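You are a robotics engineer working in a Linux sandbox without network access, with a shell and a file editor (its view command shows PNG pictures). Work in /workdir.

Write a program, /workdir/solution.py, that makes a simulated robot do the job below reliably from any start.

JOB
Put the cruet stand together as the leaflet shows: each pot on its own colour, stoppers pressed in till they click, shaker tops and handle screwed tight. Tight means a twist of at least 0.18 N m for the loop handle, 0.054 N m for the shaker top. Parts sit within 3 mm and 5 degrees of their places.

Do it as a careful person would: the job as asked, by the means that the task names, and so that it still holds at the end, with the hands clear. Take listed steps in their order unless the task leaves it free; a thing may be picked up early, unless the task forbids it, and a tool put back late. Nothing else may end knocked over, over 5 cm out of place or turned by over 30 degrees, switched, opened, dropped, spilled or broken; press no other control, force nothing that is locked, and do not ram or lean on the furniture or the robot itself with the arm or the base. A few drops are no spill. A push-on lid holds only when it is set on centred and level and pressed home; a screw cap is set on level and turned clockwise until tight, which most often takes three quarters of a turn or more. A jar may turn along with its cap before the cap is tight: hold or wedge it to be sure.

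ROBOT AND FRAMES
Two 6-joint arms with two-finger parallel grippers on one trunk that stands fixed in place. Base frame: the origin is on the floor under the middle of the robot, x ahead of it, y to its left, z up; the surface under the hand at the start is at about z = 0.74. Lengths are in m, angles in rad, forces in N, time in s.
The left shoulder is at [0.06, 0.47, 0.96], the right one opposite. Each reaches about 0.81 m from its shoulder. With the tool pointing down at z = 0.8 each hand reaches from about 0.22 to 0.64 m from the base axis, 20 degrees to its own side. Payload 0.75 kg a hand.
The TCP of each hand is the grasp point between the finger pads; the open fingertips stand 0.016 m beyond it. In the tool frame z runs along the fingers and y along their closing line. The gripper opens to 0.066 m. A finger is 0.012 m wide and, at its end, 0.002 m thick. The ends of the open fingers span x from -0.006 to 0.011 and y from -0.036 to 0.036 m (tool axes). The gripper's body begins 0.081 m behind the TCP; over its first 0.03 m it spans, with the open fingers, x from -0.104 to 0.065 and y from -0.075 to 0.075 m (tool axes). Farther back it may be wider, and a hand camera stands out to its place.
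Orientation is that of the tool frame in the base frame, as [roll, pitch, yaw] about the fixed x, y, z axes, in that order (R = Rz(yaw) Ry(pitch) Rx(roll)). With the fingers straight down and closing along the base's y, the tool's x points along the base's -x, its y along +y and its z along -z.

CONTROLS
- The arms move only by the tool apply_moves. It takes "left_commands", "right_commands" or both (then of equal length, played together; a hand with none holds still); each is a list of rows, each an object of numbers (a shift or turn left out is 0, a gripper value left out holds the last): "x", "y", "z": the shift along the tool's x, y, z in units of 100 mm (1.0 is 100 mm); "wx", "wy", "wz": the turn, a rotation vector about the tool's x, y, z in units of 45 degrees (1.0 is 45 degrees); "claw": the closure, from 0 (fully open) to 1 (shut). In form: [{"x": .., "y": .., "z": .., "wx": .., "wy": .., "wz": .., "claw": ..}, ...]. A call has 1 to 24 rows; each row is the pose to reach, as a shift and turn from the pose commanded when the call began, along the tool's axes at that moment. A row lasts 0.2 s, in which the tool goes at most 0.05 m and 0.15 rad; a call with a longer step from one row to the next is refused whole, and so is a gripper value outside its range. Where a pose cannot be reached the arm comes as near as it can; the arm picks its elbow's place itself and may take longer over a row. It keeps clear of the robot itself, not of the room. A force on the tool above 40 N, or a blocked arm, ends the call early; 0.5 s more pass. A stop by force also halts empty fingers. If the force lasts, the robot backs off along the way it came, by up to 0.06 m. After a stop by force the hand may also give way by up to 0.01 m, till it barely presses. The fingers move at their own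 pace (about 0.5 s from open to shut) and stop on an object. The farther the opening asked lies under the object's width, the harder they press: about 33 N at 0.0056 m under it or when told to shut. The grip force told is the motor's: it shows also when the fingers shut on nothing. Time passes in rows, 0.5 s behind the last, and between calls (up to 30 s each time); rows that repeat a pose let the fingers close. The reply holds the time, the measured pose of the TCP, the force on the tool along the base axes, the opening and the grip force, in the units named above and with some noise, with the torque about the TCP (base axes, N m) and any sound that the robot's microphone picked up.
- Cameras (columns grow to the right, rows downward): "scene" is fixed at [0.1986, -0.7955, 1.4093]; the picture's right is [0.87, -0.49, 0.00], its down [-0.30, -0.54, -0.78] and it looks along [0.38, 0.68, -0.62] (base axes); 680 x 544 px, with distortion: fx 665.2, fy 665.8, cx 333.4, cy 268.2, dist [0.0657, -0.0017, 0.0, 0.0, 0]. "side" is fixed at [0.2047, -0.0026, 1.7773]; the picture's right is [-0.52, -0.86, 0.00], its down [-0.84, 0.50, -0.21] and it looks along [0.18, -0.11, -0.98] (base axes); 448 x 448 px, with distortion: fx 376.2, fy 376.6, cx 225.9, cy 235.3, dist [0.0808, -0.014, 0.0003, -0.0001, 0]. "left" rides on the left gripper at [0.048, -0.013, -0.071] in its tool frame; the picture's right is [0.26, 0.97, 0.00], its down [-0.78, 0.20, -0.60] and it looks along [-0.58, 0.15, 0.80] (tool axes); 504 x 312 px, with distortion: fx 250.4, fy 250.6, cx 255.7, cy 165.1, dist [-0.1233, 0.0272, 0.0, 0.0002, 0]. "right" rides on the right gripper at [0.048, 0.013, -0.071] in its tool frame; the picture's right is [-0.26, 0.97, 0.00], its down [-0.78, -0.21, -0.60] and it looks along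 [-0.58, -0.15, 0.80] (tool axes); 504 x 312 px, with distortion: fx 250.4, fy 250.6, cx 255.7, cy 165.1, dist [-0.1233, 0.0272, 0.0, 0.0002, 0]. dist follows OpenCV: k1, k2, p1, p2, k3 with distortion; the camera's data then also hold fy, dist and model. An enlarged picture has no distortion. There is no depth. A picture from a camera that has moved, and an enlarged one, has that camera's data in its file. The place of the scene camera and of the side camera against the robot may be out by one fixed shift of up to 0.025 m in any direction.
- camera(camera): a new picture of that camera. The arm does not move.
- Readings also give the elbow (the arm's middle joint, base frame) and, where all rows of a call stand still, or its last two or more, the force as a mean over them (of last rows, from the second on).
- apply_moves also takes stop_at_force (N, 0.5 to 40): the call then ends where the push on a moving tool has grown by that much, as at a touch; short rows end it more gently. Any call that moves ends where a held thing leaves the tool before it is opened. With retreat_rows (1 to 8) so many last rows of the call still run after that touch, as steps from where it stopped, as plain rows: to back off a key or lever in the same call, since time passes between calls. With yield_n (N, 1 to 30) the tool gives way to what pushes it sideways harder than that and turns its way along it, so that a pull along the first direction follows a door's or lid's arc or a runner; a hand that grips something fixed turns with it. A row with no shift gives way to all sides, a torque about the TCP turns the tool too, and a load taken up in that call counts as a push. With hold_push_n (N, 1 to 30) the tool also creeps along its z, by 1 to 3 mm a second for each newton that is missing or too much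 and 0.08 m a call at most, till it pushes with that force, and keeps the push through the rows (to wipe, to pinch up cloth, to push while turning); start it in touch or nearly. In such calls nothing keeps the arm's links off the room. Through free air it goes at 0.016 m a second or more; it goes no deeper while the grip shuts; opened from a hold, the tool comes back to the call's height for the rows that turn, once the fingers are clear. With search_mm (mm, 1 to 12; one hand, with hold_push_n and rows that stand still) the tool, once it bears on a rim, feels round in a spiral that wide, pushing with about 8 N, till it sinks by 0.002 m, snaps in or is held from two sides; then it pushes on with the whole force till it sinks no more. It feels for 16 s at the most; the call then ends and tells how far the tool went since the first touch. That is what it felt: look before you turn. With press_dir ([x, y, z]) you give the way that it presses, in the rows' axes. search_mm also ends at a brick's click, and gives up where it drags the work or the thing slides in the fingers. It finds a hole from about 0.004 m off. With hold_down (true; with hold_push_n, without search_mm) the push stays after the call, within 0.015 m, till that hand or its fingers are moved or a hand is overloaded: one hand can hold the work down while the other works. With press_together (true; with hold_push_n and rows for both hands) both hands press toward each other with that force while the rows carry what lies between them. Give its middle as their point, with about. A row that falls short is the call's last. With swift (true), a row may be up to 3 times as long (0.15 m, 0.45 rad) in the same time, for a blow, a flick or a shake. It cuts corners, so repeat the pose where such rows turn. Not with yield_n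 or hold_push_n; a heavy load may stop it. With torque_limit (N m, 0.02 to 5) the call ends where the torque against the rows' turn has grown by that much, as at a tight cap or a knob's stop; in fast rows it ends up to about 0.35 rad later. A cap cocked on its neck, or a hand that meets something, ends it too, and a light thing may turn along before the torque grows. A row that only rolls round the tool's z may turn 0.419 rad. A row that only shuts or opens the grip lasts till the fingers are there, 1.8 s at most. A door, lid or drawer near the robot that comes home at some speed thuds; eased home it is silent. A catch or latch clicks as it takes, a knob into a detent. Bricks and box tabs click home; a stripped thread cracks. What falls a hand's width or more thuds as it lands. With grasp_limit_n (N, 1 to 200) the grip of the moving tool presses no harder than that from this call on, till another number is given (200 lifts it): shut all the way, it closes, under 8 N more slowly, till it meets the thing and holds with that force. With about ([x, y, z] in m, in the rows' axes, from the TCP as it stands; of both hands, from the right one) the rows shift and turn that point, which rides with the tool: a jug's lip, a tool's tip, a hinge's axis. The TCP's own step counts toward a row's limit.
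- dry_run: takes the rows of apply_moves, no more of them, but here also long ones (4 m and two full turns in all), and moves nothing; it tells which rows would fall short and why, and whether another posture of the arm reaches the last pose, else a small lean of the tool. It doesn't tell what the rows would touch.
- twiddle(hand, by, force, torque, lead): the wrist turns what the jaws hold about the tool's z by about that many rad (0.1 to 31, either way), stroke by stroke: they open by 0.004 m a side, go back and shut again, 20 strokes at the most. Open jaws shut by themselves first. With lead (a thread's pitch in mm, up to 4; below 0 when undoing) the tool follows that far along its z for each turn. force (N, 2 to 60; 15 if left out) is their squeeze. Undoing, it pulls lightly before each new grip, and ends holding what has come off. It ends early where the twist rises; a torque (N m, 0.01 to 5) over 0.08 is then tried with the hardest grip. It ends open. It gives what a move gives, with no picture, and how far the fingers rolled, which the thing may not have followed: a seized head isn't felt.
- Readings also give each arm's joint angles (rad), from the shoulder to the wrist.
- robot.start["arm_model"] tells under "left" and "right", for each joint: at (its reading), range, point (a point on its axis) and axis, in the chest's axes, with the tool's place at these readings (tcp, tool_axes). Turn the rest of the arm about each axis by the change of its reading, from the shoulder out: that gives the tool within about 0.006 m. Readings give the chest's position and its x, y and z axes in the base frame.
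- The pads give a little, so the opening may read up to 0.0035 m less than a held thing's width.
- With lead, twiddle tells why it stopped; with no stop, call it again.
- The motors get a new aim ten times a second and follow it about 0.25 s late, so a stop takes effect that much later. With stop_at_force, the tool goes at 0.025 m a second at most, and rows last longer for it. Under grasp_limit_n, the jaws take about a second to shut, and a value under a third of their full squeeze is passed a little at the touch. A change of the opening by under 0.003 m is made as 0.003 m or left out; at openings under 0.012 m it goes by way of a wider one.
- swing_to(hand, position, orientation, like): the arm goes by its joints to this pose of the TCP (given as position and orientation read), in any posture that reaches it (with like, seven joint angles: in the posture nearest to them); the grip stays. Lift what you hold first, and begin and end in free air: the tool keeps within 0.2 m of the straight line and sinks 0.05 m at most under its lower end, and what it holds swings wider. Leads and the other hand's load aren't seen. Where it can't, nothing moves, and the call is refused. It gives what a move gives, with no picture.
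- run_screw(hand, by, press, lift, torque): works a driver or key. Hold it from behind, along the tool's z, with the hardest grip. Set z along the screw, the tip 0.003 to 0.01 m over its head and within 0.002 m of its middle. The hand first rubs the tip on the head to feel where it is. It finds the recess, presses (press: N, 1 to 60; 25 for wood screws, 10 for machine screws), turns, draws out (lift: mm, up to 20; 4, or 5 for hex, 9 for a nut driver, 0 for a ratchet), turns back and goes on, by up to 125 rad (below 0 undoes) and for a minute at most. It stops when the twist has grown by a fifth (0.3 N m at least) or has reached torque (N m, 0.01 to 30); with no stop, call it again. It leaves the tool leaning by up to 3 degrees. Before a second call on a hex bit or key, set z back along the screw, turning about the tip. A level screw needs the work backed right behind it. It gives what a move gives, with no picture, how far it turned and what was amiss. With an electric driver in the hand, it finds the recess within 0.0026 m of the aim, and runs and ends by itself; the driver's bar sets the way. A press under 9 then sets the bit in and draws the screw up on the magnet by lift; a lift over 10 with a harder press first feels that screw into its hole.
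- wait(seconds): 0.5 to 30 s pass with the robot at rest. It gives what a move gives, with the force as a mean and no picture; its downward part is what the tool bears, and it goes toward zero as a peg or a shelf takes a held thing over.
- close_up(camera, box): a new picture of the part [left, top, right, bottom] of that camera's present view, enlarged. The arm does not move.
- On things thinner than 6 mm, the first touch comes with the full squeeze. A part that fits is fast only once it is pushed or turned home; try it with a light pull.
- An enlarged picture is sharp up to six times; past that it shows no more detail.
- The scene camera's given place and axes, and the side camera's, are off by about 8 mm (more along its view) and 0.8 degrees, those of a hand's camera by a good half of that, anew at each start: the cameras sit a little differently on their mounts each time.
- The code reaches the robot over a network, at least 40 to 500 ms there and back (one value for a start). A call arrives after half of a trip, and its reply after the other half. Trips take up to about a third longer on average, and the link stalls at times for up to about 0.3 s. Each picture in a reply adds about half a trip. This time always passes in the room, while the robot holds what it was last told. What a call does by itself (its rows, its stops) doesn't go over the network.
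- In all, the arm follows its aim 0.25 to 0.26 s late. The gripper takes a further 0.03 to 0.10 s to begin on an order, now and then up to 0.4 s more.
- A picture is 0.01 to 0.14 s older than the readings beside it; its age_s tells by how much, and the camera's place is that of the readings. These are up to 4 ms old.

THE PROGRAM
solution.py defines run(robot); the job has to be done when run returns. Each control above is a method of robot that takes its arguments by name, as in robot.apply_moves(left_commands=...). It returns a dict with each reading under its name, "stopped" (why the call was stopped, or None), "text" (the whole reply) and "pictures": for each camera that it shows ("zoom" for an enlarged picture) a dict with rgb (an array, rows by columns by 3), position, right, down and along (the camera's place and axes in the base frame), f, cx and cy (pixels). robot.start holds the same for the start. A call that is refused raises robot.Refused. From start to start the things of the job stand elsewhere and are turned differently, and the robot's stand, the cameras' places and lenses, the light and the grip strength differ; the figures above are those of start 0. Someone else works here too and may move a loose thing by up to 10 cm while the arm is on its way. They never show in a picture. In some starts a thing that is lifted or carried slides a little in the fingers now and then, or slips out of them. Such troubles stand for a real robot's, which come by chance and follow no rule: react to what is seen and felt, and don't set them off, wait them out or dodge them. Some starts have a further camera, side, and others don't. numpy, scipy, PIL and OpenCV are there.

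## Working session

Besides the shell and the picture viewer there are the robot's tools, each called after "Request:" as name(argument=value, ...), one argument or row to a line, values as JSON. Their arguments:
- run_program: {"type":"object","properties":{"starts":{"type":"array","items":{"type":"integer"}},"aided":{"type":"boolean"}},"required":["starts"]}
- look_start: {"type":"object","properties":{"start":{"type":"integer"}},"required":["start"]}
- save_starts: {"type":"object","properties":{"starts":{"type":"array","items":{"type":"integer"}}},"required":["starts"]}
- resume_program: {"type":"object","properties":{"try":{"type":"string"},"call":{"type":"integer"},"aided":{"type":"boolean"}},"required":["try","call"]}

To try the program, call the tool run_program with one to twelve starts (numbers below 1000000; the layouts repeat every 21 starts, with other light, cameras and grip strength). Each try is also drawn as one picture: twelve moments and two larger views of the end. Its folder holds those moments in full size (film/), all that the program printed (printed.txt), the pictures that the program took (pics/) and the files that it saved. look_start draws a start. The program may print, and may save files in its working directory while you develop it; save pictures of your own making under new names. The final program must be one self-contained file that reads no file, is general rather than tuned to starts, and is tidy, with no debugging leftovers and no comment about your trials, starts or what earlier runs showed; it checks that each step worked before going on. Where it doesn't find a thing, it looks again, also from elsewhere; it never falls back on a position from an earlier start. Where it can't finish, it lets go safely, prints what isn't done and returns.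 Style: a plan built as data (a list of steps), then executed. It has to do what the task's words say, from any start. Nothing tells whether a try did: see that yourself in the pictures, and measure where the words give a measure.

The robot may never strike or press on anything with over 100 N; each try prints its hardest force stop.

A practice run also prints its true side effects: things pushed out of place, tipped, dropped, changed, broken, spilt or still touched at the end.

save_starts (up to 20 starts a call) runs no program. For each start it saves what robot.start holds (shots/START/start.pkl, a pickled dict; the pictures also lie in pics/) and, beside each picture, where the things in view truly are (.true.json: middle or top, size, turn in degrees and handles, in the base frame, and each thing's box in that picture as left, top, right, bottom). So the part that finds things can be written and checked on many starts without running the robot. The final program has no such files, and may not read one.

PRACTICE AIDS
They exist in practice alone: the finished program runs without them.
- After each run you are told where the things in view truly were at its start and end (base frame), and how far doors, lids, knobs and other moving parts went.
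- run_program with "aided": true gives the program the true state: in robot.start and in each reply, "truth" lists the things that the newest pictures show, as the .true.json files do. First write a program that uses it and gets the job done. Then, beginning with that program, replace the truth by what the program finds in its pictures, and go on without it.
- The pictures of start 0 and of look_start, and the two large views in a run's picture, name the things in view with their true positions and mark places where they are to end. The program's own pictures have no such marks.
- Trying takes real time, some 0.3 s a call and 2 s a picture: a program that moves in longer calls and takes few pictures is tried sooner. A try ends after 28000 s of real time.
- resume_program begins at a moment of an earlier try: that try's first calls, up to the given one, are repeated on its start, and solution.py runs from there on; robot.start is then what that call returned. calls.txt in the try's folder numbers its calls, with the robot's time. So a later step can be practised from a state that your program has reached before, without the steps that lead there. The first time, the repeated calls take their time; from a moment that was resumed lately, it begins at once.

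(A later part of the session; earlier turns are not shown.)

```bash
cd /workdir && cat src/h_job.py; ls
```

```text
from g_hands import *

# ------------------------------------------------------------------- the job

POTS = ('oil cruet', 'vinegar cruet', 'sauce cruet', 'salt shaker', 'pepper shaker', 'crock')
# What each part sits on, what guides it in, the height of its foot there and the length of its way in, in mm.
SEATS = {'collar': ('base', 'base', 12, 62), 'gallery': ('base', 'base', 42, 32),
         **{name: ('base', 'gallery', 12, 37.5) for name in POTS},
         **{sort + ' stopper': (sort + ' cruet', sort + ' cruet', 98, 10) for sort in ('oil', 'vinegar', 'sauce')},
         'first top': ('salt shaker', 'salt shaker', 58, 3), 'second top': ('pepper shaker', 'pepper shaker', 58, 3),
         'liner': ('crock', 'crock', 10, 42), 'lid': ('liner', 'liner', 44.6, 6.4), 'handle': ('base', 'base', 68, 6)}
# The TCP's height over the tight part's foot, the shut and the open gap, how far the part sinks, the push on it,
# the twist that is asked for, and over how many steps of the wrist that twist has to show.
Thread = collections.namedtuple('Thread', 'height width gap sink push twist steps')
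THREADS = {'top': Thread(21 * MM, 34.5 * MM, 44 * MM, 5.4 * MM, 14, 0.054, 7),
           'handle': Thread(147 * MM, 7 * MM, OPEN, 6 * MM, 7, 0.18, 1)}
WRIST_STEP = 15 * DEG
BASE_RADIUS = 0.0855
TRIES = 5

PLAN = [('find', 'base'), ('station', 'base'),
        ('fit', 'collar'),
        ('fit', 'gallery'), ('align', 'gallery'),
        ('fit', 'oil cruet'), ('fit', 'vinegar cruet'), ('fit', 'sauce cruet'),
        ('fit', 'oil stopper'), ('click', 'oil stopper'),
        ('fit', 'vinegar stopper'), ('click', 'vinegar stopper'),
        ('fit', 'sauce stopper'), ('click', 'sauce stopper'),
        ('fit', 'salt shaker'), ('fit', 'pepper shaker'),
        ('fit', 'first top'), ('screw', 'first top'), ('fit', 'second top'), ('screw', 'second top'),
        ('fit', 'crock'), ('fit', 'liner'), ('fit', 'lid'),
        ('fit', 'handle'), ('screw', 'handle')]


def lane_gap(start, ends, points):
    """How near the points come to the base's rim as it slides from start to each of the ends."""
    way, points = (ends - start)[:, None, :2], (points - start)[:, :2]
    share = np.clip((points * way).sum(-1) / ((way * way).sum(-1) + 1e-9), 0, 1)
    return np.linalg.norm(points - share[..., None] * way, axis=2).min(1) - BASE_RADIUS


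class Job(Hands):
    """The steps of the plan. Each one does nothing where its work is done, and raises Trouble where it fails."""

    def __init__(self, robot):
        super().__init__(robot)
        self.surveyed = False
        for name, (host, guide, height, entry) in SEATS.items():
            thing = self.things[name]
            well = around(WELLS.index(thing.colour)) if name in POTS else 0
            thing.host, thing.guide = self.things[host], self.things[guide]
            thing.socket, thing.entry = (well + height * EZ) * MM, entry * MM

    def find(self, base):
        if not self.surveyed:
            self.survey()
            self.surveyed = True

    def station(self, base):
        """Slide the base to where an upright hand reaches all that has to be screwed."""
        for _ in range(4):
            start = base.pose[:3, 3]
            if self.things['collar'].fitted or self.reach(start[None], [0])[0] > 0.2:
                return
            goal, blockers = self.berth()
            lane = [rod(1000 * point, 1000 * point + 200 * EZ, 1000 * BASE_RADIUS + 5)
                    for point in np.linspace(start, goal, 10)]
            for thing in blockers:
                self.fetch(thing, None, lane)
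            self.drag(goal)
        raise Trouble('the base does not come within reach')

    def reach(self, places, turns):
        """How easily an upright hand gets over the shakers and the handle, with the base at each of the places."""
        points = [self.things[name].socket + 0.11 * EZ for name in ('salt shaker', 'pepper shaker')] + [0.23 * EZ]
        points = carry(pose(places[:, None], (heading(self.base.pose[:3, 0]) + np.array(turns))[:, None] * EZ), np.array(points))
        eases = [ease(arm.solve(tool_pose(points, heading(points - arm.shoulder)))) for arm in self.arms]
        return np.max(eases, 0).min((1, 2))

    def berth(self):
        """The best place for the base, and the things that stand in the way there."""
        start, places = self.base.pose[:3, 3], self.table(0.08)
        farther = np.max([np.linalg.norm((places - arm.shoulder)[:, :2], axis=1) for arm in self.arms], 0)
        cost = (3 * np.linalg.norm(places - start, axis=1) + 12 * np.maximum(farther - 0.62, 0) + self.whim(len(places)) / 4
                + 400 * np.maximum(0.32 - self.reach(places, (-0.4, 0, 0.4)), 0))
        blocked = {}
        for thing in self.standing(self.base):
            gap = lane_gap(start, places, thing.skin)
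            blocked[thing] = gap < min(0.012, lane_gap(start, start[None], thing.skin)[0] - MM)
            cost += np.where(blocked[thing], {'rest': np.inf, 'gallery': 3, 'handle': 2}.get(thing.kind, 1.2),
                             0.5 * np.exp(-np.abs(gap) / 0.015))
        if not np.isfinite(cost).any():
            raise Trouble('there is no room for the base')
        best = cost.argmin()
        log('berth', start, places[best], 'cost %.1f' % cost[best], [thing.name for thing in blocked if blocked[thing][best]])
        return places[best], [thing for thing in blocked if blocked[thing][best]]

    def drag(self, goal):
        """Pull the base along the table by its post; it is too heavy to be lifted."""
        base = self.base
        shifts = pose(np.linspace(0, 1, 5)[:, None] * (goal - base.pose[:3, 3]))
        cost = np.max([self.handling(base, shift @ base.pose, 0.012) for shift in shifts], 0)
        grasp = self.choose(base, cost + 3 * GRASPS['base'].awkward + self.whim(*cost.shape))
        log('drag cost %.1f' % cost.min())
        arm = grasp.arm
        if self.take(base, grasp):
            aim = end = pose((goal - base.pose[:3, 3]) * (1, 1, 0) + 3 * MM * EZ) @ arm.tool
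            for attempt in range(3):
                stopped = arm.line(aim, step=0.008, pressed=attempt > 0)
                short = (end - arm.tool)[:3, 3] * (1, 1, 0)
                log('  drag', (end - arm.tool)[:3, 3] * 1e3, arm.force, arm.gap * 1e3)
                if stopped or not 4 * MM < np.linalg.norm(short) < 0.02:
                    break
                aim = pose(short) @ aim
            self.free_base(arm)

    def free_base(self, arm):
        base, arm.load = self.base, None
        base.pose = level(arm.tool @ arm.hold, base.shape)
        arm.relax()
        arm.jaws(0.024)
        arm.line(self.backed_off(arm, arm.tool, base))
        self.find_base()

    def fit(self, thing):
        """Put a part into its place, and see that it sits there."""
        if thing.fitted:
            return
        arm = self.fetch(thing, thing.seat)
        snaps = arm.snaps
        seat, left = self.insert(arm)
        fit = self.let_go(arm, seat)
        thing.fast = thing.kind == 'stopper' and arm.snaps > snaps
        T = fit.pose if fit.support > SEEN else seat
        if not (thing.fast or left < 3.5 * MM and fit.support > SEEN and self.sits(thing, T)):
            T, support = self.inspect(thing, (0, 6 * MM))
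            if support < 0.2:
                raise Lost(thing)
            if not self.sits(thing, T):
                thing.pose = T
                raise Trouble('the %s does not sit in its place' % thing.name)
        thing.pose, thing.fitted = plumb(T, grip_point(thing), seat[2, 3]), True

    def sits(self, thing, T):
        off = (T - thing.seat)[:3, 3]
        log('sits', thing.name, off * 1e3, '%.1f' % (lean(T) / DEG))
        return np.linalg.norm(off[:2]) < 4.5 * MM and abs(off[2] - 0.7 * MM) < 3 * MM and lean(T) < 4.5 * DEG

    def align(self, gallery):
        """Turn the gallery on the post till its rings stand over their wells."""
        if any(self.things[name].fitted for name in POTS):
            return
        for _ in range(6):
            angle = gap_between(gallery.pose, gallery.seat)[5]
            log('align', angle / DEG)
            if abs(angle) < 1.5 * DEG:
                return
            start = self.handling(gallery, gallery.pose, 0.012) + 3 * GRASPS['gallery'].awkward
            for share in (1, 0.5, 0.25):
                turns = spin(EZ, np.linspace(0, share * angle, 5)[1:])
                cost = start + np.max([self.handling(gallery, gallery.pose @ turn, 0.006) for turn in turns], 0)
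                if cost.min() < 8:
                    break
            grasp = self.choose(gallery, cost + self.whim(*cost.shape))
            arm, goal = grasp.arm, gallery.pose @ turns[-1]
            if self.take(gallery, grasp):
                angle = gap_between(gallery.pose, goal)[5]
                turns = spin(EZ, np.linspace(0, angle, int(abs(angle) / 0.1) + 2)[1:])
                arm.follow(arm.solve(gallery.pose @ turns @ np.linalg.inv(gallery.pose) @ arm.tool), 0.01)
                fit = self.let_go(arm, gallery.pose @ spin(EZ, gap_between(gallery.pose, arm.tool @ arm.hold)[5]))
                if fit.support < SEEN:
                    raise Lost(gallery)
                gallery.pose = plumb(fit.pose, grip_point(gallery), gallery.seat[2, 3])
        raise Trouble('the gallery does not line up with the wells')

    def click(self, stopper):
        """Press a stopper home with the shut fingertips, harder and harder till it is heard to snap in."""
        if stopper.fast:
            return
        if self.failures:
            stopper.pose = plumb(self.inspect(stopper)[0], grip_point(stopper), stopper.pose[2, 3])
        tilts = np.arange(-30, 31, 10)[:, None] * DEG
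        crown = stopper.pose[:3, 3] + 2 * stopper.shape.middle
        tools = tool_pose(crown, AZIMUTHS, tilts) @ pose((-2 * MM, 0, -FINGERTIPS))
        cost = np.array([burden(arm, tools, 0, self.space(stopper)) + (tilts / 0.2) ** 2 for arm in self.arms])
        if not np.isfinite(cost).any():
            raise Trouble('no hand gets over the %s' % stopper.name)
        side, way, azimuth = cheapest(cost + self.whim(*cost.shape))
        arm, goal = self.arms[side], tools[way, azimuth]
        self.make_way(arm)
        arm.jaws(0)
        self.go(arm, arm.solve(raised(goal, 0.025)))
        snaps = arm.snaps
        arm.line(raised(goal, 0.008))
        arm.settle(raised(goal, 0.005), FINGERTIPS * EZ, 1.2 * MM, 2)
        arm.line(raised(goal, -0.002), step=0.004)
        for newtons in range(8, 50, 5):
            stopped = arm.press(goal, newtons)
            log('  press', newtons, gap_between(goal, arm.tool) / np.repeat([MM, DEG], 3), arm.force)
            if arm.snaps > snaps or stopped or np.linalg.norm((goal - arm.tool)[:3, 3]) > 8 * MM:
                break
        arm.relax()
        arm.line(raised(goal, 0.03))
        stopper.fast = arm.snaps > snaps
        if not stopper.fast:
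            raise Trouble('the %s has not clicked' % stopper.name)

    def sweep(self, thing, point):
        """The arm, and the longest run of its joint angles, in which the open hand can turn round the thing."""
        tools, runs = tool_pose(point, np.arange(72) * 5 * DEG), []
        for arm in self.arms:
            qs = arm.solve(tools)
            free = np.isfinite(burden(arm, tools, THREADS[thing.kind].gap + 2 * MM, self.space(thing), 0.015))
            order = qs[:, 5].argsort()
            labels, count = ndimage.label((free & (np.abs(qs[:, 5]) < 2.6))[order])
            runs += [(arm, qs[order][labels == k + 1]) for k in range(count)]
        if not any(len(qs) > 6 for _, qs in runs):
            raise Trouble('no hand has room to turn the %s' % thing.name)
        return max(runs, key=lambda run: len(run[1]) + 10 * min(ease(run[1]).max(), 0.4))

    def screw(self, thing):
        """Turn a part clockwise, stroke by stroke, till the wrist feels the twist and the part is seen to be down."""
        if thing.fast:
            return
        thread = THREADS[thing.kind]
        home = raised(thing.pose, (thing.seat - thing.pose)[2, 3] - thread.sink)
        arm, qs = self.sweep(thing, home[:3, 3] + thread.height * EZ)
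        centre, (low, high) = qs[0] * (1, 1, 1, 1, 1, 0), qs[[0, -1], 5]
        log('sweep', arm.side, qs[0] / DEG, high / DEG)
        self.make_way(arm)
        arm.jaws(thread.gap)
        self.go_over(arm, arm.place(qs[0]))
        idle, twists = arm.idle_twist(), []
        for _ in range(int(14 * np.pi / min(high - low, np.pi))):
            start = low
            if thing.kind == 'handle':
                start += (heading(arm.place(centre)[:3, 1]) - heading(thing.pose[:3, 0]) - low) % np.pi
            goal = arm.place(centre) @ spin(EZ, start)
            arm.roll(start - arm.q[5], 0.4)
            if not twists:
                arm.line(raised(goal, 0.018))
                arm.settle(raised(goal, 0.018), 0.01 * EZ, 1.5 * MM, 2)
            arm.line(goal, step=0.008)
            arm.settle(goal, 0.01 * EZ, 1.2 * MM)
            tight = self.stroke(arm, thing, high, idle, twists)
            if tight:
                break
        arm.lift(0.03)
        thing.pose = plumb(thing.pose, np.zeros(3), home[2, 3])
        T, _ = self.inspect(thing, (0, thread.sink))
        thing.fast = tight and (T - home)[2, 3] < 0.6 * thread.sink
        if not thing.fast:
            raise Trouble('the %s is not screwed tight' % thing.name)

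    def stroke(self, arm, thing, end, idle, twists):
        """Grip, bear down and turn the wrist to end; returns whether the part has become tight."""
        thread, goal, tight, push = THREADS[thing.kind], arm.tool, False, 0
        arm.jaws(0)
        gripped = abs(arm.gap - thread.width) < 3 * MM
        while gripped and arm.force[2] < thread.push - 2 and push < thread.push + 6:
            push += min(thread.push - arm.force[2], 8)
            arm.press(goal, push)
        first = len(twists); log('stroke gap %.1f push %.1f' % (arm.gap * 1e3, push), (arm.tool - goal)[:3, 3] * 1e3, arm.force)  # dev
        while gripped and not tight and arm.q[5] < end - 4 * DEG:
            gripped = not arm.roll(min(end - arm.q[5], WRIST_STEP), 0.1)
            twists.append(arm.twist - idle)
            tight = len(twists) >= thread.steps and np.mean(twists[-thread.steps:]) > 1.6 * thread.twist
        log('   idle %.2f' % idle, np.array(twists[first:]), (arm.tool - goal)[:3, 3] * 1e3, arm.force, 'gap %.1f' % (arm.gap * 1e3))
        thing.pose = pose(thing.pose[:3, 3], heading(arm.tool[:3, 1]) * EZ)
        arm.relax()
        arm.jaws(thread.gap)
        if not gripped:
            arm.lift(0.03)
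            raise Trouble('the fingers have no hold on the %s' % thing.name)
        return tight

    def recover(self, trouble):
        """Get the hands free, and find again what has gone astray."""
        for arm in self.arms:
            arm.relax()
            if arm.load is self.base:
                self.free_base(arm)
            elif arm.load and arm.load.fitted:
                self.let_go(arm, arm.load.pose)
            elif arm.load:
                arm.jaws(0)
                self.put_away(arm)
            else:
                arm.jaws(arm.gap + 0.006)
        if isinstance(trouble, Lost):
            self.relocate(trouble.thing)

    def relocate(self, thing):
        if thing is self.base or thing.fitted:
            self.find_base()
            if thing.kind == 'gallery':
                T, _ = self.examine(self.close_views(thing), thing, thing.pose)
                thing.pose = plumb(T, grip_point(thing), thing.seat[2, 3])
        else:
            self.clue, thing.pose = thing.middle, None

    def carry_out(self, plan):
        """Work through the steps, going back over the earlier ones after each trouble; returns what is left, and why."""
        reached, trouble = 0, None
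        while self.failures < TRIES:
            try:
                if trouble:
                    self.recover(trouble)
                if self.surveyed and self.missing():
                    self.search([self.clue], fallen=True)
                for index, (action, name) in enumerate(plan):
                    if index > reached:
                        reached, self.failures = index, 0
                        log('==', action, name); self.checkpoint()  # dev
                    getattr(self, action)(self.things[name])
                return [], None
            except (Trouble, self.robot.Refused) as error:
                log('TROUBLE', repr(error))
                trouble, self.failures = error, self.failures + 1
        return plan[reached:], trouble

    def checkpoint(self): pass  # dev

    def withdraw(self):
        """Put down what is held, and bring both hands clear."""
        for action in (self.recover, *[lambda _, arm=arm: self.park(arm) for arm in self.arms]):
            try:
                action(None)
            except (Trouble, self.robot.Refused) as error:
                print('While withdrawing:', error)


def run(robot):
    job = Job(robot)
    left, trouble = job.carry_out(PLAN)
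    job.withdraw()
    if left:
        print('Stopped, because %s. Not done: %s.' % (trouble, ', '.join('%s %s' % step for step in left)))
    else:
        print('The cruet stand is put together.')
dev
pics
runs
shots
solution.py
src
start0
tmp
```

```bash
cd /workdir && cat dev/ed.py dev/harness.py dev/fits.py dev/rec.py dev/build.py
```

```text
def sub(path, old, new):
    s=open(path).read(); assert s.count(old)==1,(path,old,s.count(old)); open(path,'w').write(s.replace(old,new))
def between(path, a, b, new):
    s=open(path).read(); assert s.count(a)==1,(path,a,s.count(a)); i=s.index(a); j=s.index(b,i) if b else len(s); open(path,'w').write(s[:i]+new+s[j:])
A,B,C,D,E,F,S,G,H=('/workdir/src/%s.py'%n for n in 'a_math b_arm c_shape d_view e_plan f_bench f_scout g_hands h_job'.split())
"""dev wrapper of the job: logging, recording, checkpoints"""
import sys,os; sys.path[:0]=['/workdir/src','/workdir/dev']
from h_job import *; from rec import Rec
import pickle,time,traceback
np.set_printoptions(precision=2,suppress=True,linewidth=260)
START=int(os.getcwd().split('start')[-1].split('_')[0]) if 'start' in os.getcwd() else -1
REC=[]; _f=[]
def _log(*a):
    _f or _f.append(open('log.txt','a')); print('[%d %.0f]'%(REC[0].n,REC[0].clock),*a,file=_f[0],flush=True)
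def _strip(b,r):
    b.robot=r
    for a in b.arms: a.robot=r
    for t in b.things.values(): t.shape=SHAPES[t.kind] if r else None
def checkpoint(b):
    r=b.robot; _strip(b,None)
    try: pickle.dump(b,open(f'state_{r.n}.pkl','wb'))
    finally: _strip(b,r)
def restore(run,n,robot=None):
    import glob
    b=pickle.load(open(glob.glob(f'/workdir/runs/{run}/state_{n}.pkl')[0],'rb')); _strip(b,robot or type('R',(),dict(Refused=KeyError,n=0,note=lambda *a,**k:0))); return b
Job.checkpoint=checkpoint
def main(robot,resume=None,plan=PLAN,before=None):
    r=Rec(robot); REC[:]=[r]; LOG[:]=[_log]; t0=time.time()
    if resume: r.n=resume[1]; log('RESUME',r.n); job=restore(f'{resume[0]}_start{START}',resume[1],r)
    else: job=Job(r)
    try:
        before and before(job)
        left,trouble=job.carry_out(plan); job.withdraw()
        print('LEFT %s because %s'%(left[0],trouble) if left else 'DONE','calls',r.n,'clock %.0f real %.0f'%(r.clock,time.time()-t0))
    except Exception:
        log(traceback.format_exc()); print(traceback.format_exc()[-500:])
    for l in open('log.txt'):
        if 'TROUBLE' in l: print(l.strip()[:130])
"""fits.py run sel... : montage of logged fits; sel = name part, or call range a:b"""
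from dv import *; from f_bench import KIT
KINDS={n:k for n,k,c in KIT}
def fits(run):
    L=rec.read(run); out=[]; pics={}; n=0
    for l in L:
        if l[0]=='note':
            if l[1]['tag']=='fit': out.append(l[1])
        elif l[0]!='start' and 'refused' not in l[2]:
            n+=1
            if l[2].get('pictures') and l[0] in('close_up','camera'): pics[n]=l[2]
    n0=0
    if out and out[0]['pic'] not in pics:
        import glob; n0=int(open(glob.glob(f'/workdir/runs/{run}/log.txt')[0]).read().split('RESUME ')[1].split()[0])
    return [(f,pics[f['pic']-n0]) for f in out]
def view_of(n,pic):
    p=list(rec.unpack(pic)['pictures'].values())[0]; a=Arm.__new__(Arm); a.robot=a.load=None; a.side=n['side']; a.errors=n['errors']; a.reading=n['q']; a.gap=n['gap']; a.told_mount=n['told']
    return View(p,a,n['q'])
def select(F,sel):
    idx=[]
    for s in sel:
        if s[0].isdigit():
            a,b=(s.split(':')*2)[:2]; idx+=[i for i,(n,p) in enumerate(F) if int(a)<=n['pic']<=int(b)]
        else: idx+=[i for i,(n,p) in enumerate(F) if s in n['name']]
    return idx
if __name__=='__main__':
    ims=[];lab=[]; F=None
    for arg in sys.argv[1:]:
        if re:=__import__('re').match(r'\d{3}_',arg): run=arg; F=fits(run); continue
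        for i in select(F,[arg]):
            n,pic=F[i]; v=view_of(n,pic); sh=SHAPES[KINDS[n['name']]]; sh=sh.polished() if n.get('shiny') else sh
            ims.append(draw(v,[(sh,n['pose'])],1,[(SHAPES[k],T) for k,T in n['others']])); lab.append('%s %d %s'%(run[9:],n['pic'],n['name']))
    ims=ims[:16]; mont(ims,2 if len(ims)<5 else 3 if len(ims)<10 else 4,'tmp/m.png',lab,scale=1 if len(ims)<10 else .78)
"""recording proxy + log reader"""
import pickle, time, numpy as np, cv2
def _pack(r):
    r=dict(r)
    if r.get('pictures'):
        r['pictures']={k:dict(p,rgb=cv2.imencode('.png',p['rgb'],[cv2.IMWRITE_PNG_COMPRESSION,1])[1].tobytes()) for k,p in r['pictures'].items()}
    return r
def unpack(r):
    r=dict(r)
    if r.get('pictures'):
        r['pictures']={k:dict(p,rgb=cv2.imdecode(np.frombuffer(p['rgb'],np.uint8),1)) for k,p in r['pictures'].items()}
    return r
class Rec:
    def __init__(s,robot):
        s._r=robot; s.start=robot.start; s.Refused=robot.Refused; s._f=open('rec.pkl','wb'); s.n=0; s.truth=robot.start.get('truth'); s.clock=0
        pickle.dump(('start',{},_pack(robot.start)),s._f)
    def note(s,tag,**k): pickle.dump(('note',dict(k,tag=tag),{}),s._f); s._f.flush()
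    def __getattr__(s,name):
        def f(**k):
            try: r=getattr(s._r,name)(**k)
            except s.Refused as e:
                pickle.dump((name,k,{'refused':str(e)}),s._f); s._f.flush(); raise
            s.n+=1; s.clock=r.get('clock',s.clock); s.truth=r.get('truth',s.truth)
            pickle.dump((name,k,_pack(r)),s._f); s._f.flush(); return r
        return f
def read(run):
    import glob
    f=open(glob.glob(f'/workdir/runs/{run}/rec.pkl')[0],'rb'); out=[]
    while True:
        try: out.append(pickle.load(f))
        except Exception: return out
"""build.py [dev] : write solution.py"""
import sys,glob,re
if sys.argv[1:]==['dev']:
    open('/workdir/solution.py','w').write("import sys; sys.path[:0]=['/workdir/dev']\nimport harness\ndef run(robot): harness.main(robot)\n"); sys.exit()
out=[]
for f in sorted(glob.glob('/workdir/src/*.py')):
    s=open(f).read()
    s=re.sub(r'LOG = \[\]\n\n\ndef log\(\*a\):\n.*\n','',s)
    keep=[l for l in s.split('\n') if not re.match(r'from [a-z]_\w+ import \*',l) and not l.strip().startswith('log(') and not l.rstrip().endswith('# dev')]
    out.append('\n'.join(keep).strip('\n'))
s='\n\n\n'.join(out)+'\n'
s=re.sub(r'\n{4,}','\n\n\n',s); s=re.sub(r'\n{3,}(?= +(def|@))','\n\n',s)
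open(sys.argv[1] if sys.argv[1:] else '/workdir/solution.py','w').write(s); print(len(s.split('\n')),'lines')
```

```bash
cd /workdir && cat dev/sim.py dev/simall.sh dev/det2.py dev/sv.py tmp/q.py; ls runs | tail -12; df -h . | tail -1; du -sh runs
```

```text
"""kinematic dry run of the whole plan on the detected layouts"""
import sys; sys.path[:0]=['/workdir/src','/workdir/dev']
from h_job import *; import pickle,rec,dv,time,types
np.set_printoptions(precision=2,suppress=True,linewidth=220)
def follow(self,path,*a,**k):
    path=np.reshape(path,(-1,6)); self.reading=self.sent=path[-1]-self.offset
    m=np.minimum(path-JOINT_LOW,JOINT_HIGH-path).min()
    if m<-.12 or path[:,2].min()<.3: log('   !! limit',path[np.minimum(path-JOINT_LOW,JOINT_HIGH-path).min(1).argmin()]/DEG); J[0].warn.append('limit')
Arm.follow=follow
def jaws(self,gap,**k):
    self.gap=min(gap,OPEN)
    if gap==0 and J[0].target: self.gap=J[0].target
Arm.jaws=jaws; Arm.relax=lambda s:None
def press(s,goal,n): s.force=np.array([0,0,n]); s.snaps+=n>15
Arm.press=press
def roll(s,a,p): s.reading=s.sent=s.reading+a*np.eye(6)[5]; J[0].rolled+=max(a,0); s.twist=.5 if J[0].rolled>J[0].need else 0
Arm.roll=roll
J=[None]
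class Sim(Job):
    def survey(s):
        for n,(T,_) in s.P.items(): s.things[n].pose=T
        for a in s.arms: a.reading=a.sent=station(a,*PARKED)
        s.fence(); s.warn=[]; s.takes=0; s.target=0; s.rolled=0; s.need=1e9; s.info=[]
    def measure(s,arm,thing,*a): return types.SimpleNamespace(pose=thing.pose,support=1,share=1)
    def review(s,*a): pass
    def in_hand(s,arm): arm.load.pose=arm.tool@arm.hold
    def inspect(s,thing,*a): s.vantage(carry(thing.pose,thing.shape.core),1,[]); return thing.pose,1
    def find_base(s): s.vantage(s.base.skin,1,[]); s.base.pose=s.base.pose@spin(EZ,s.dice.uniform(-.6,.6))
    def take(s,thing,g): s.target=g.width; s.takes+=1; r=super().take(thing,g); s.target=0; return r
    def set_down(s,arm,stop): s.info.append(arm.load.name.replace(' ','_')); super().set_down(arm,stop)
    def drag(s,g): s.info.append('DRAG%.0f'%(100*np.linalg.norm(g-s.base.pose[:3,3]))); super().drag(g)
    def screw(s,t): s.target=THREADS[t.kind].width; s.rolled=0; s.need=(1.5 if t.kind=='top' else 4)*2*np.pi; super().screw(t); s.target=0
    def sweep(s,*a): r=super().sweep(*a); s.info.append('%.0f'%(np.ptp(r[1][:,5])/DEG)); return r
    def recover(s,t):
        if t: s.warn.append(str(t))
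        super().recover(t)
def sim(n,seed=0):
    f=open(f'/workdir/tmp/sim_{n}.txt','w'); LOG[:]=[lambda *a:print(*a,file=f,flush=True)]
    R=type('R',(),dict(start=rec.unpack(rec.read(dv.RUNS[n])[0][2]),Refused=KeyError)); b=J[0]=Sim(R); b.P=pickle.load(open(f'/workdir/tmp/det_{n}.pkl','rb')); b.dice=np.random.default_rng(seed)
    t0=time.time(); left,why=b.carry_out(PLAN); b.withdraw()
    print(n,'%.0fs'%(time.time()-t0),'takes',b.takes,b.base.pose[:2,3],*b.info,b.warn or '',('FAIL',left[0]) if left else '',flush=True); return b
if __name__=='__main__':
    for n in sys.argv[1:]: sim(int(n))
export OMP_NUM_THREADS=1; (python3 dev/sim.py 21 22 23 24 25 26 27 28 29 30 31 > tmp/o1.txt 2>&1 & python3 dev/sim.py 32 33 34 35 36 37 38 39 40 41 > tmp/o2.txt 2>&1; wait); cat tmp/o1.txt tmp/o2.txt | cut -c1-330
from sv import *; import xp,time; from f_scout import *
class Offline(Scout):
    """replays the dataset's calibration pictures"""
    def go(self,arm,q): self.now=self.cal[arm.side].pop(0); arm.reading=self.now[0].reading
    def park(self,arm): pass
    def wide(self,arm): return self.now[0].refresh()
    def photo(self,arm,*a): return self.now[1].refresh()
def detect(s,pick=(0,1,3)):
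    rig,D,truth=survey(s,False); views=[vs[i] for vs in D['survey'] for i in pick]
    b=Offline(type('R',(),dict(start=rec.unpack(rec.read(RUNS[s])[0][2])))); b.arms=rig.arms; b.forget()
    b.cal={h:[vs for vs in D['cal'] if vs[0].arm.side==h] for h in SHOULDER}
    T=b.spot_base(views[::3]); log('spot',(T-xp.tpose(xp.layout_truth(s)['base']))[:3,3]*1e3)
    views+=b.calibrate(T); b.identify([v.refresh() for v in views]); b.adjust(views); log('missing',[t.name for t in b.missing()]); b.identify(views); return b,views,truth
def report(b,tr):
    out=[]; E=[]
    for n,t in b.things.items():
        x=tr.get(n.replace('second','first'))
        if t.pose is None: out.append(n+' NONE'); continue
        if not x: continue
        e=(t.middle-x['centre'])*1e3; a=abs(lean(t.pose)/DEG-x['tilt'])
        if t.kind=='handle': a=np.arccos(xp.lying(x,t.kind)[:3,2]@t.pose[:3,2])/DEG
        if t.kind=='base': a=abs(gap_between(xp.tpose(x),t.pose)[5]/DEG)
        if t.kind=='top': e=min(((b.things[k].middle-x['centre'])*1e3 for k in ('first top','second top') if b.things[k].pose is not None),key=np.linalg.norm)
        E.append(e); e=np.linalg.norm(e)
        if e>4 or a>6 or getattr(t,'sup',1)<.43: out.append('%s %.0fmm %.0fd m%.2f'%(n,e,a,getattr(t,'sup',1)))
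    return 'bias',np.median(E,0).round(1),'mad %.1f'%np.median(np.linalg.norm(E-np.median(E,0),axis=1)),out
if __name__=='__main__':
  for s in map(int,sys.argv[1:]):
    f=open(f'tmp/det_{s}.txt','w'); LOG[:]=[lambda *a:print(*a,file=f,flush=True)]
    t0=time.time()
    try: b,views,truth=detect(s)
    except Trouble as e: print(s,e); continue
    pickle.dump({n:(t.pose,None) for n,t in b.things.items()},open(f'tmp/det_{s}.pkl','wb'))
    print(s,'%.0fs'%(time.time()-t0),*report(b,xp.layout_truth(s)),flush=True)
from dv import *
import pickle
CAL={}
for f in 'ab': CAL.update(pickle.load(open(f'/workdir/tmp/C_{f}.pkl','rb')))
def survey(s,calibrated=True):
    rig,D,truth=dataset(s)
    if calibrated:
        for a in rig.arms: a.errors=CAL[s][0][a.side]
    for vs in D['survey']+D['cal']:
        for v in vs: v.refresh()
    return rig,D,truth
if __name__=='__main__':
    rig,D,truth=survey(int(sys.argv[1]))
    mont([draw(vs[0],[]) for vs in D['survey']],4,'tmp/m.png',scale=.75)
import sys; sys.path[:0]=['/workdir/dev']
from dv import *
L=[l for l in rec.read(sys.argv[1]) if l[0]!='note' and 'refused' not in l[2]]
for i in range(int(sys.argv[2]),int(sys.argv[3])):
    name,k,r=L[i]
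    if name!='apply_moves': continue
    h='left' if 'left_commands' in k else 'right'
    print(i,h,np.array(r[h+'_position'])*1e3,r[h+'_force'],r[h+'_torque'],np.array(r[h+'_joint angles']),r[h+'_elbow'],[x for x in r['text'].split('\n') if not x.startswith(('left','right','chest','clock','stopped'))])
016_start84
017_start63
018_start60
019_start60
020_start60
021_start60
022_start60
023_start60
024_start21
024_start22
024_start26
024_start28
/dev/vda        252G  4.5G   77G   6% /
2.5G	runs
```

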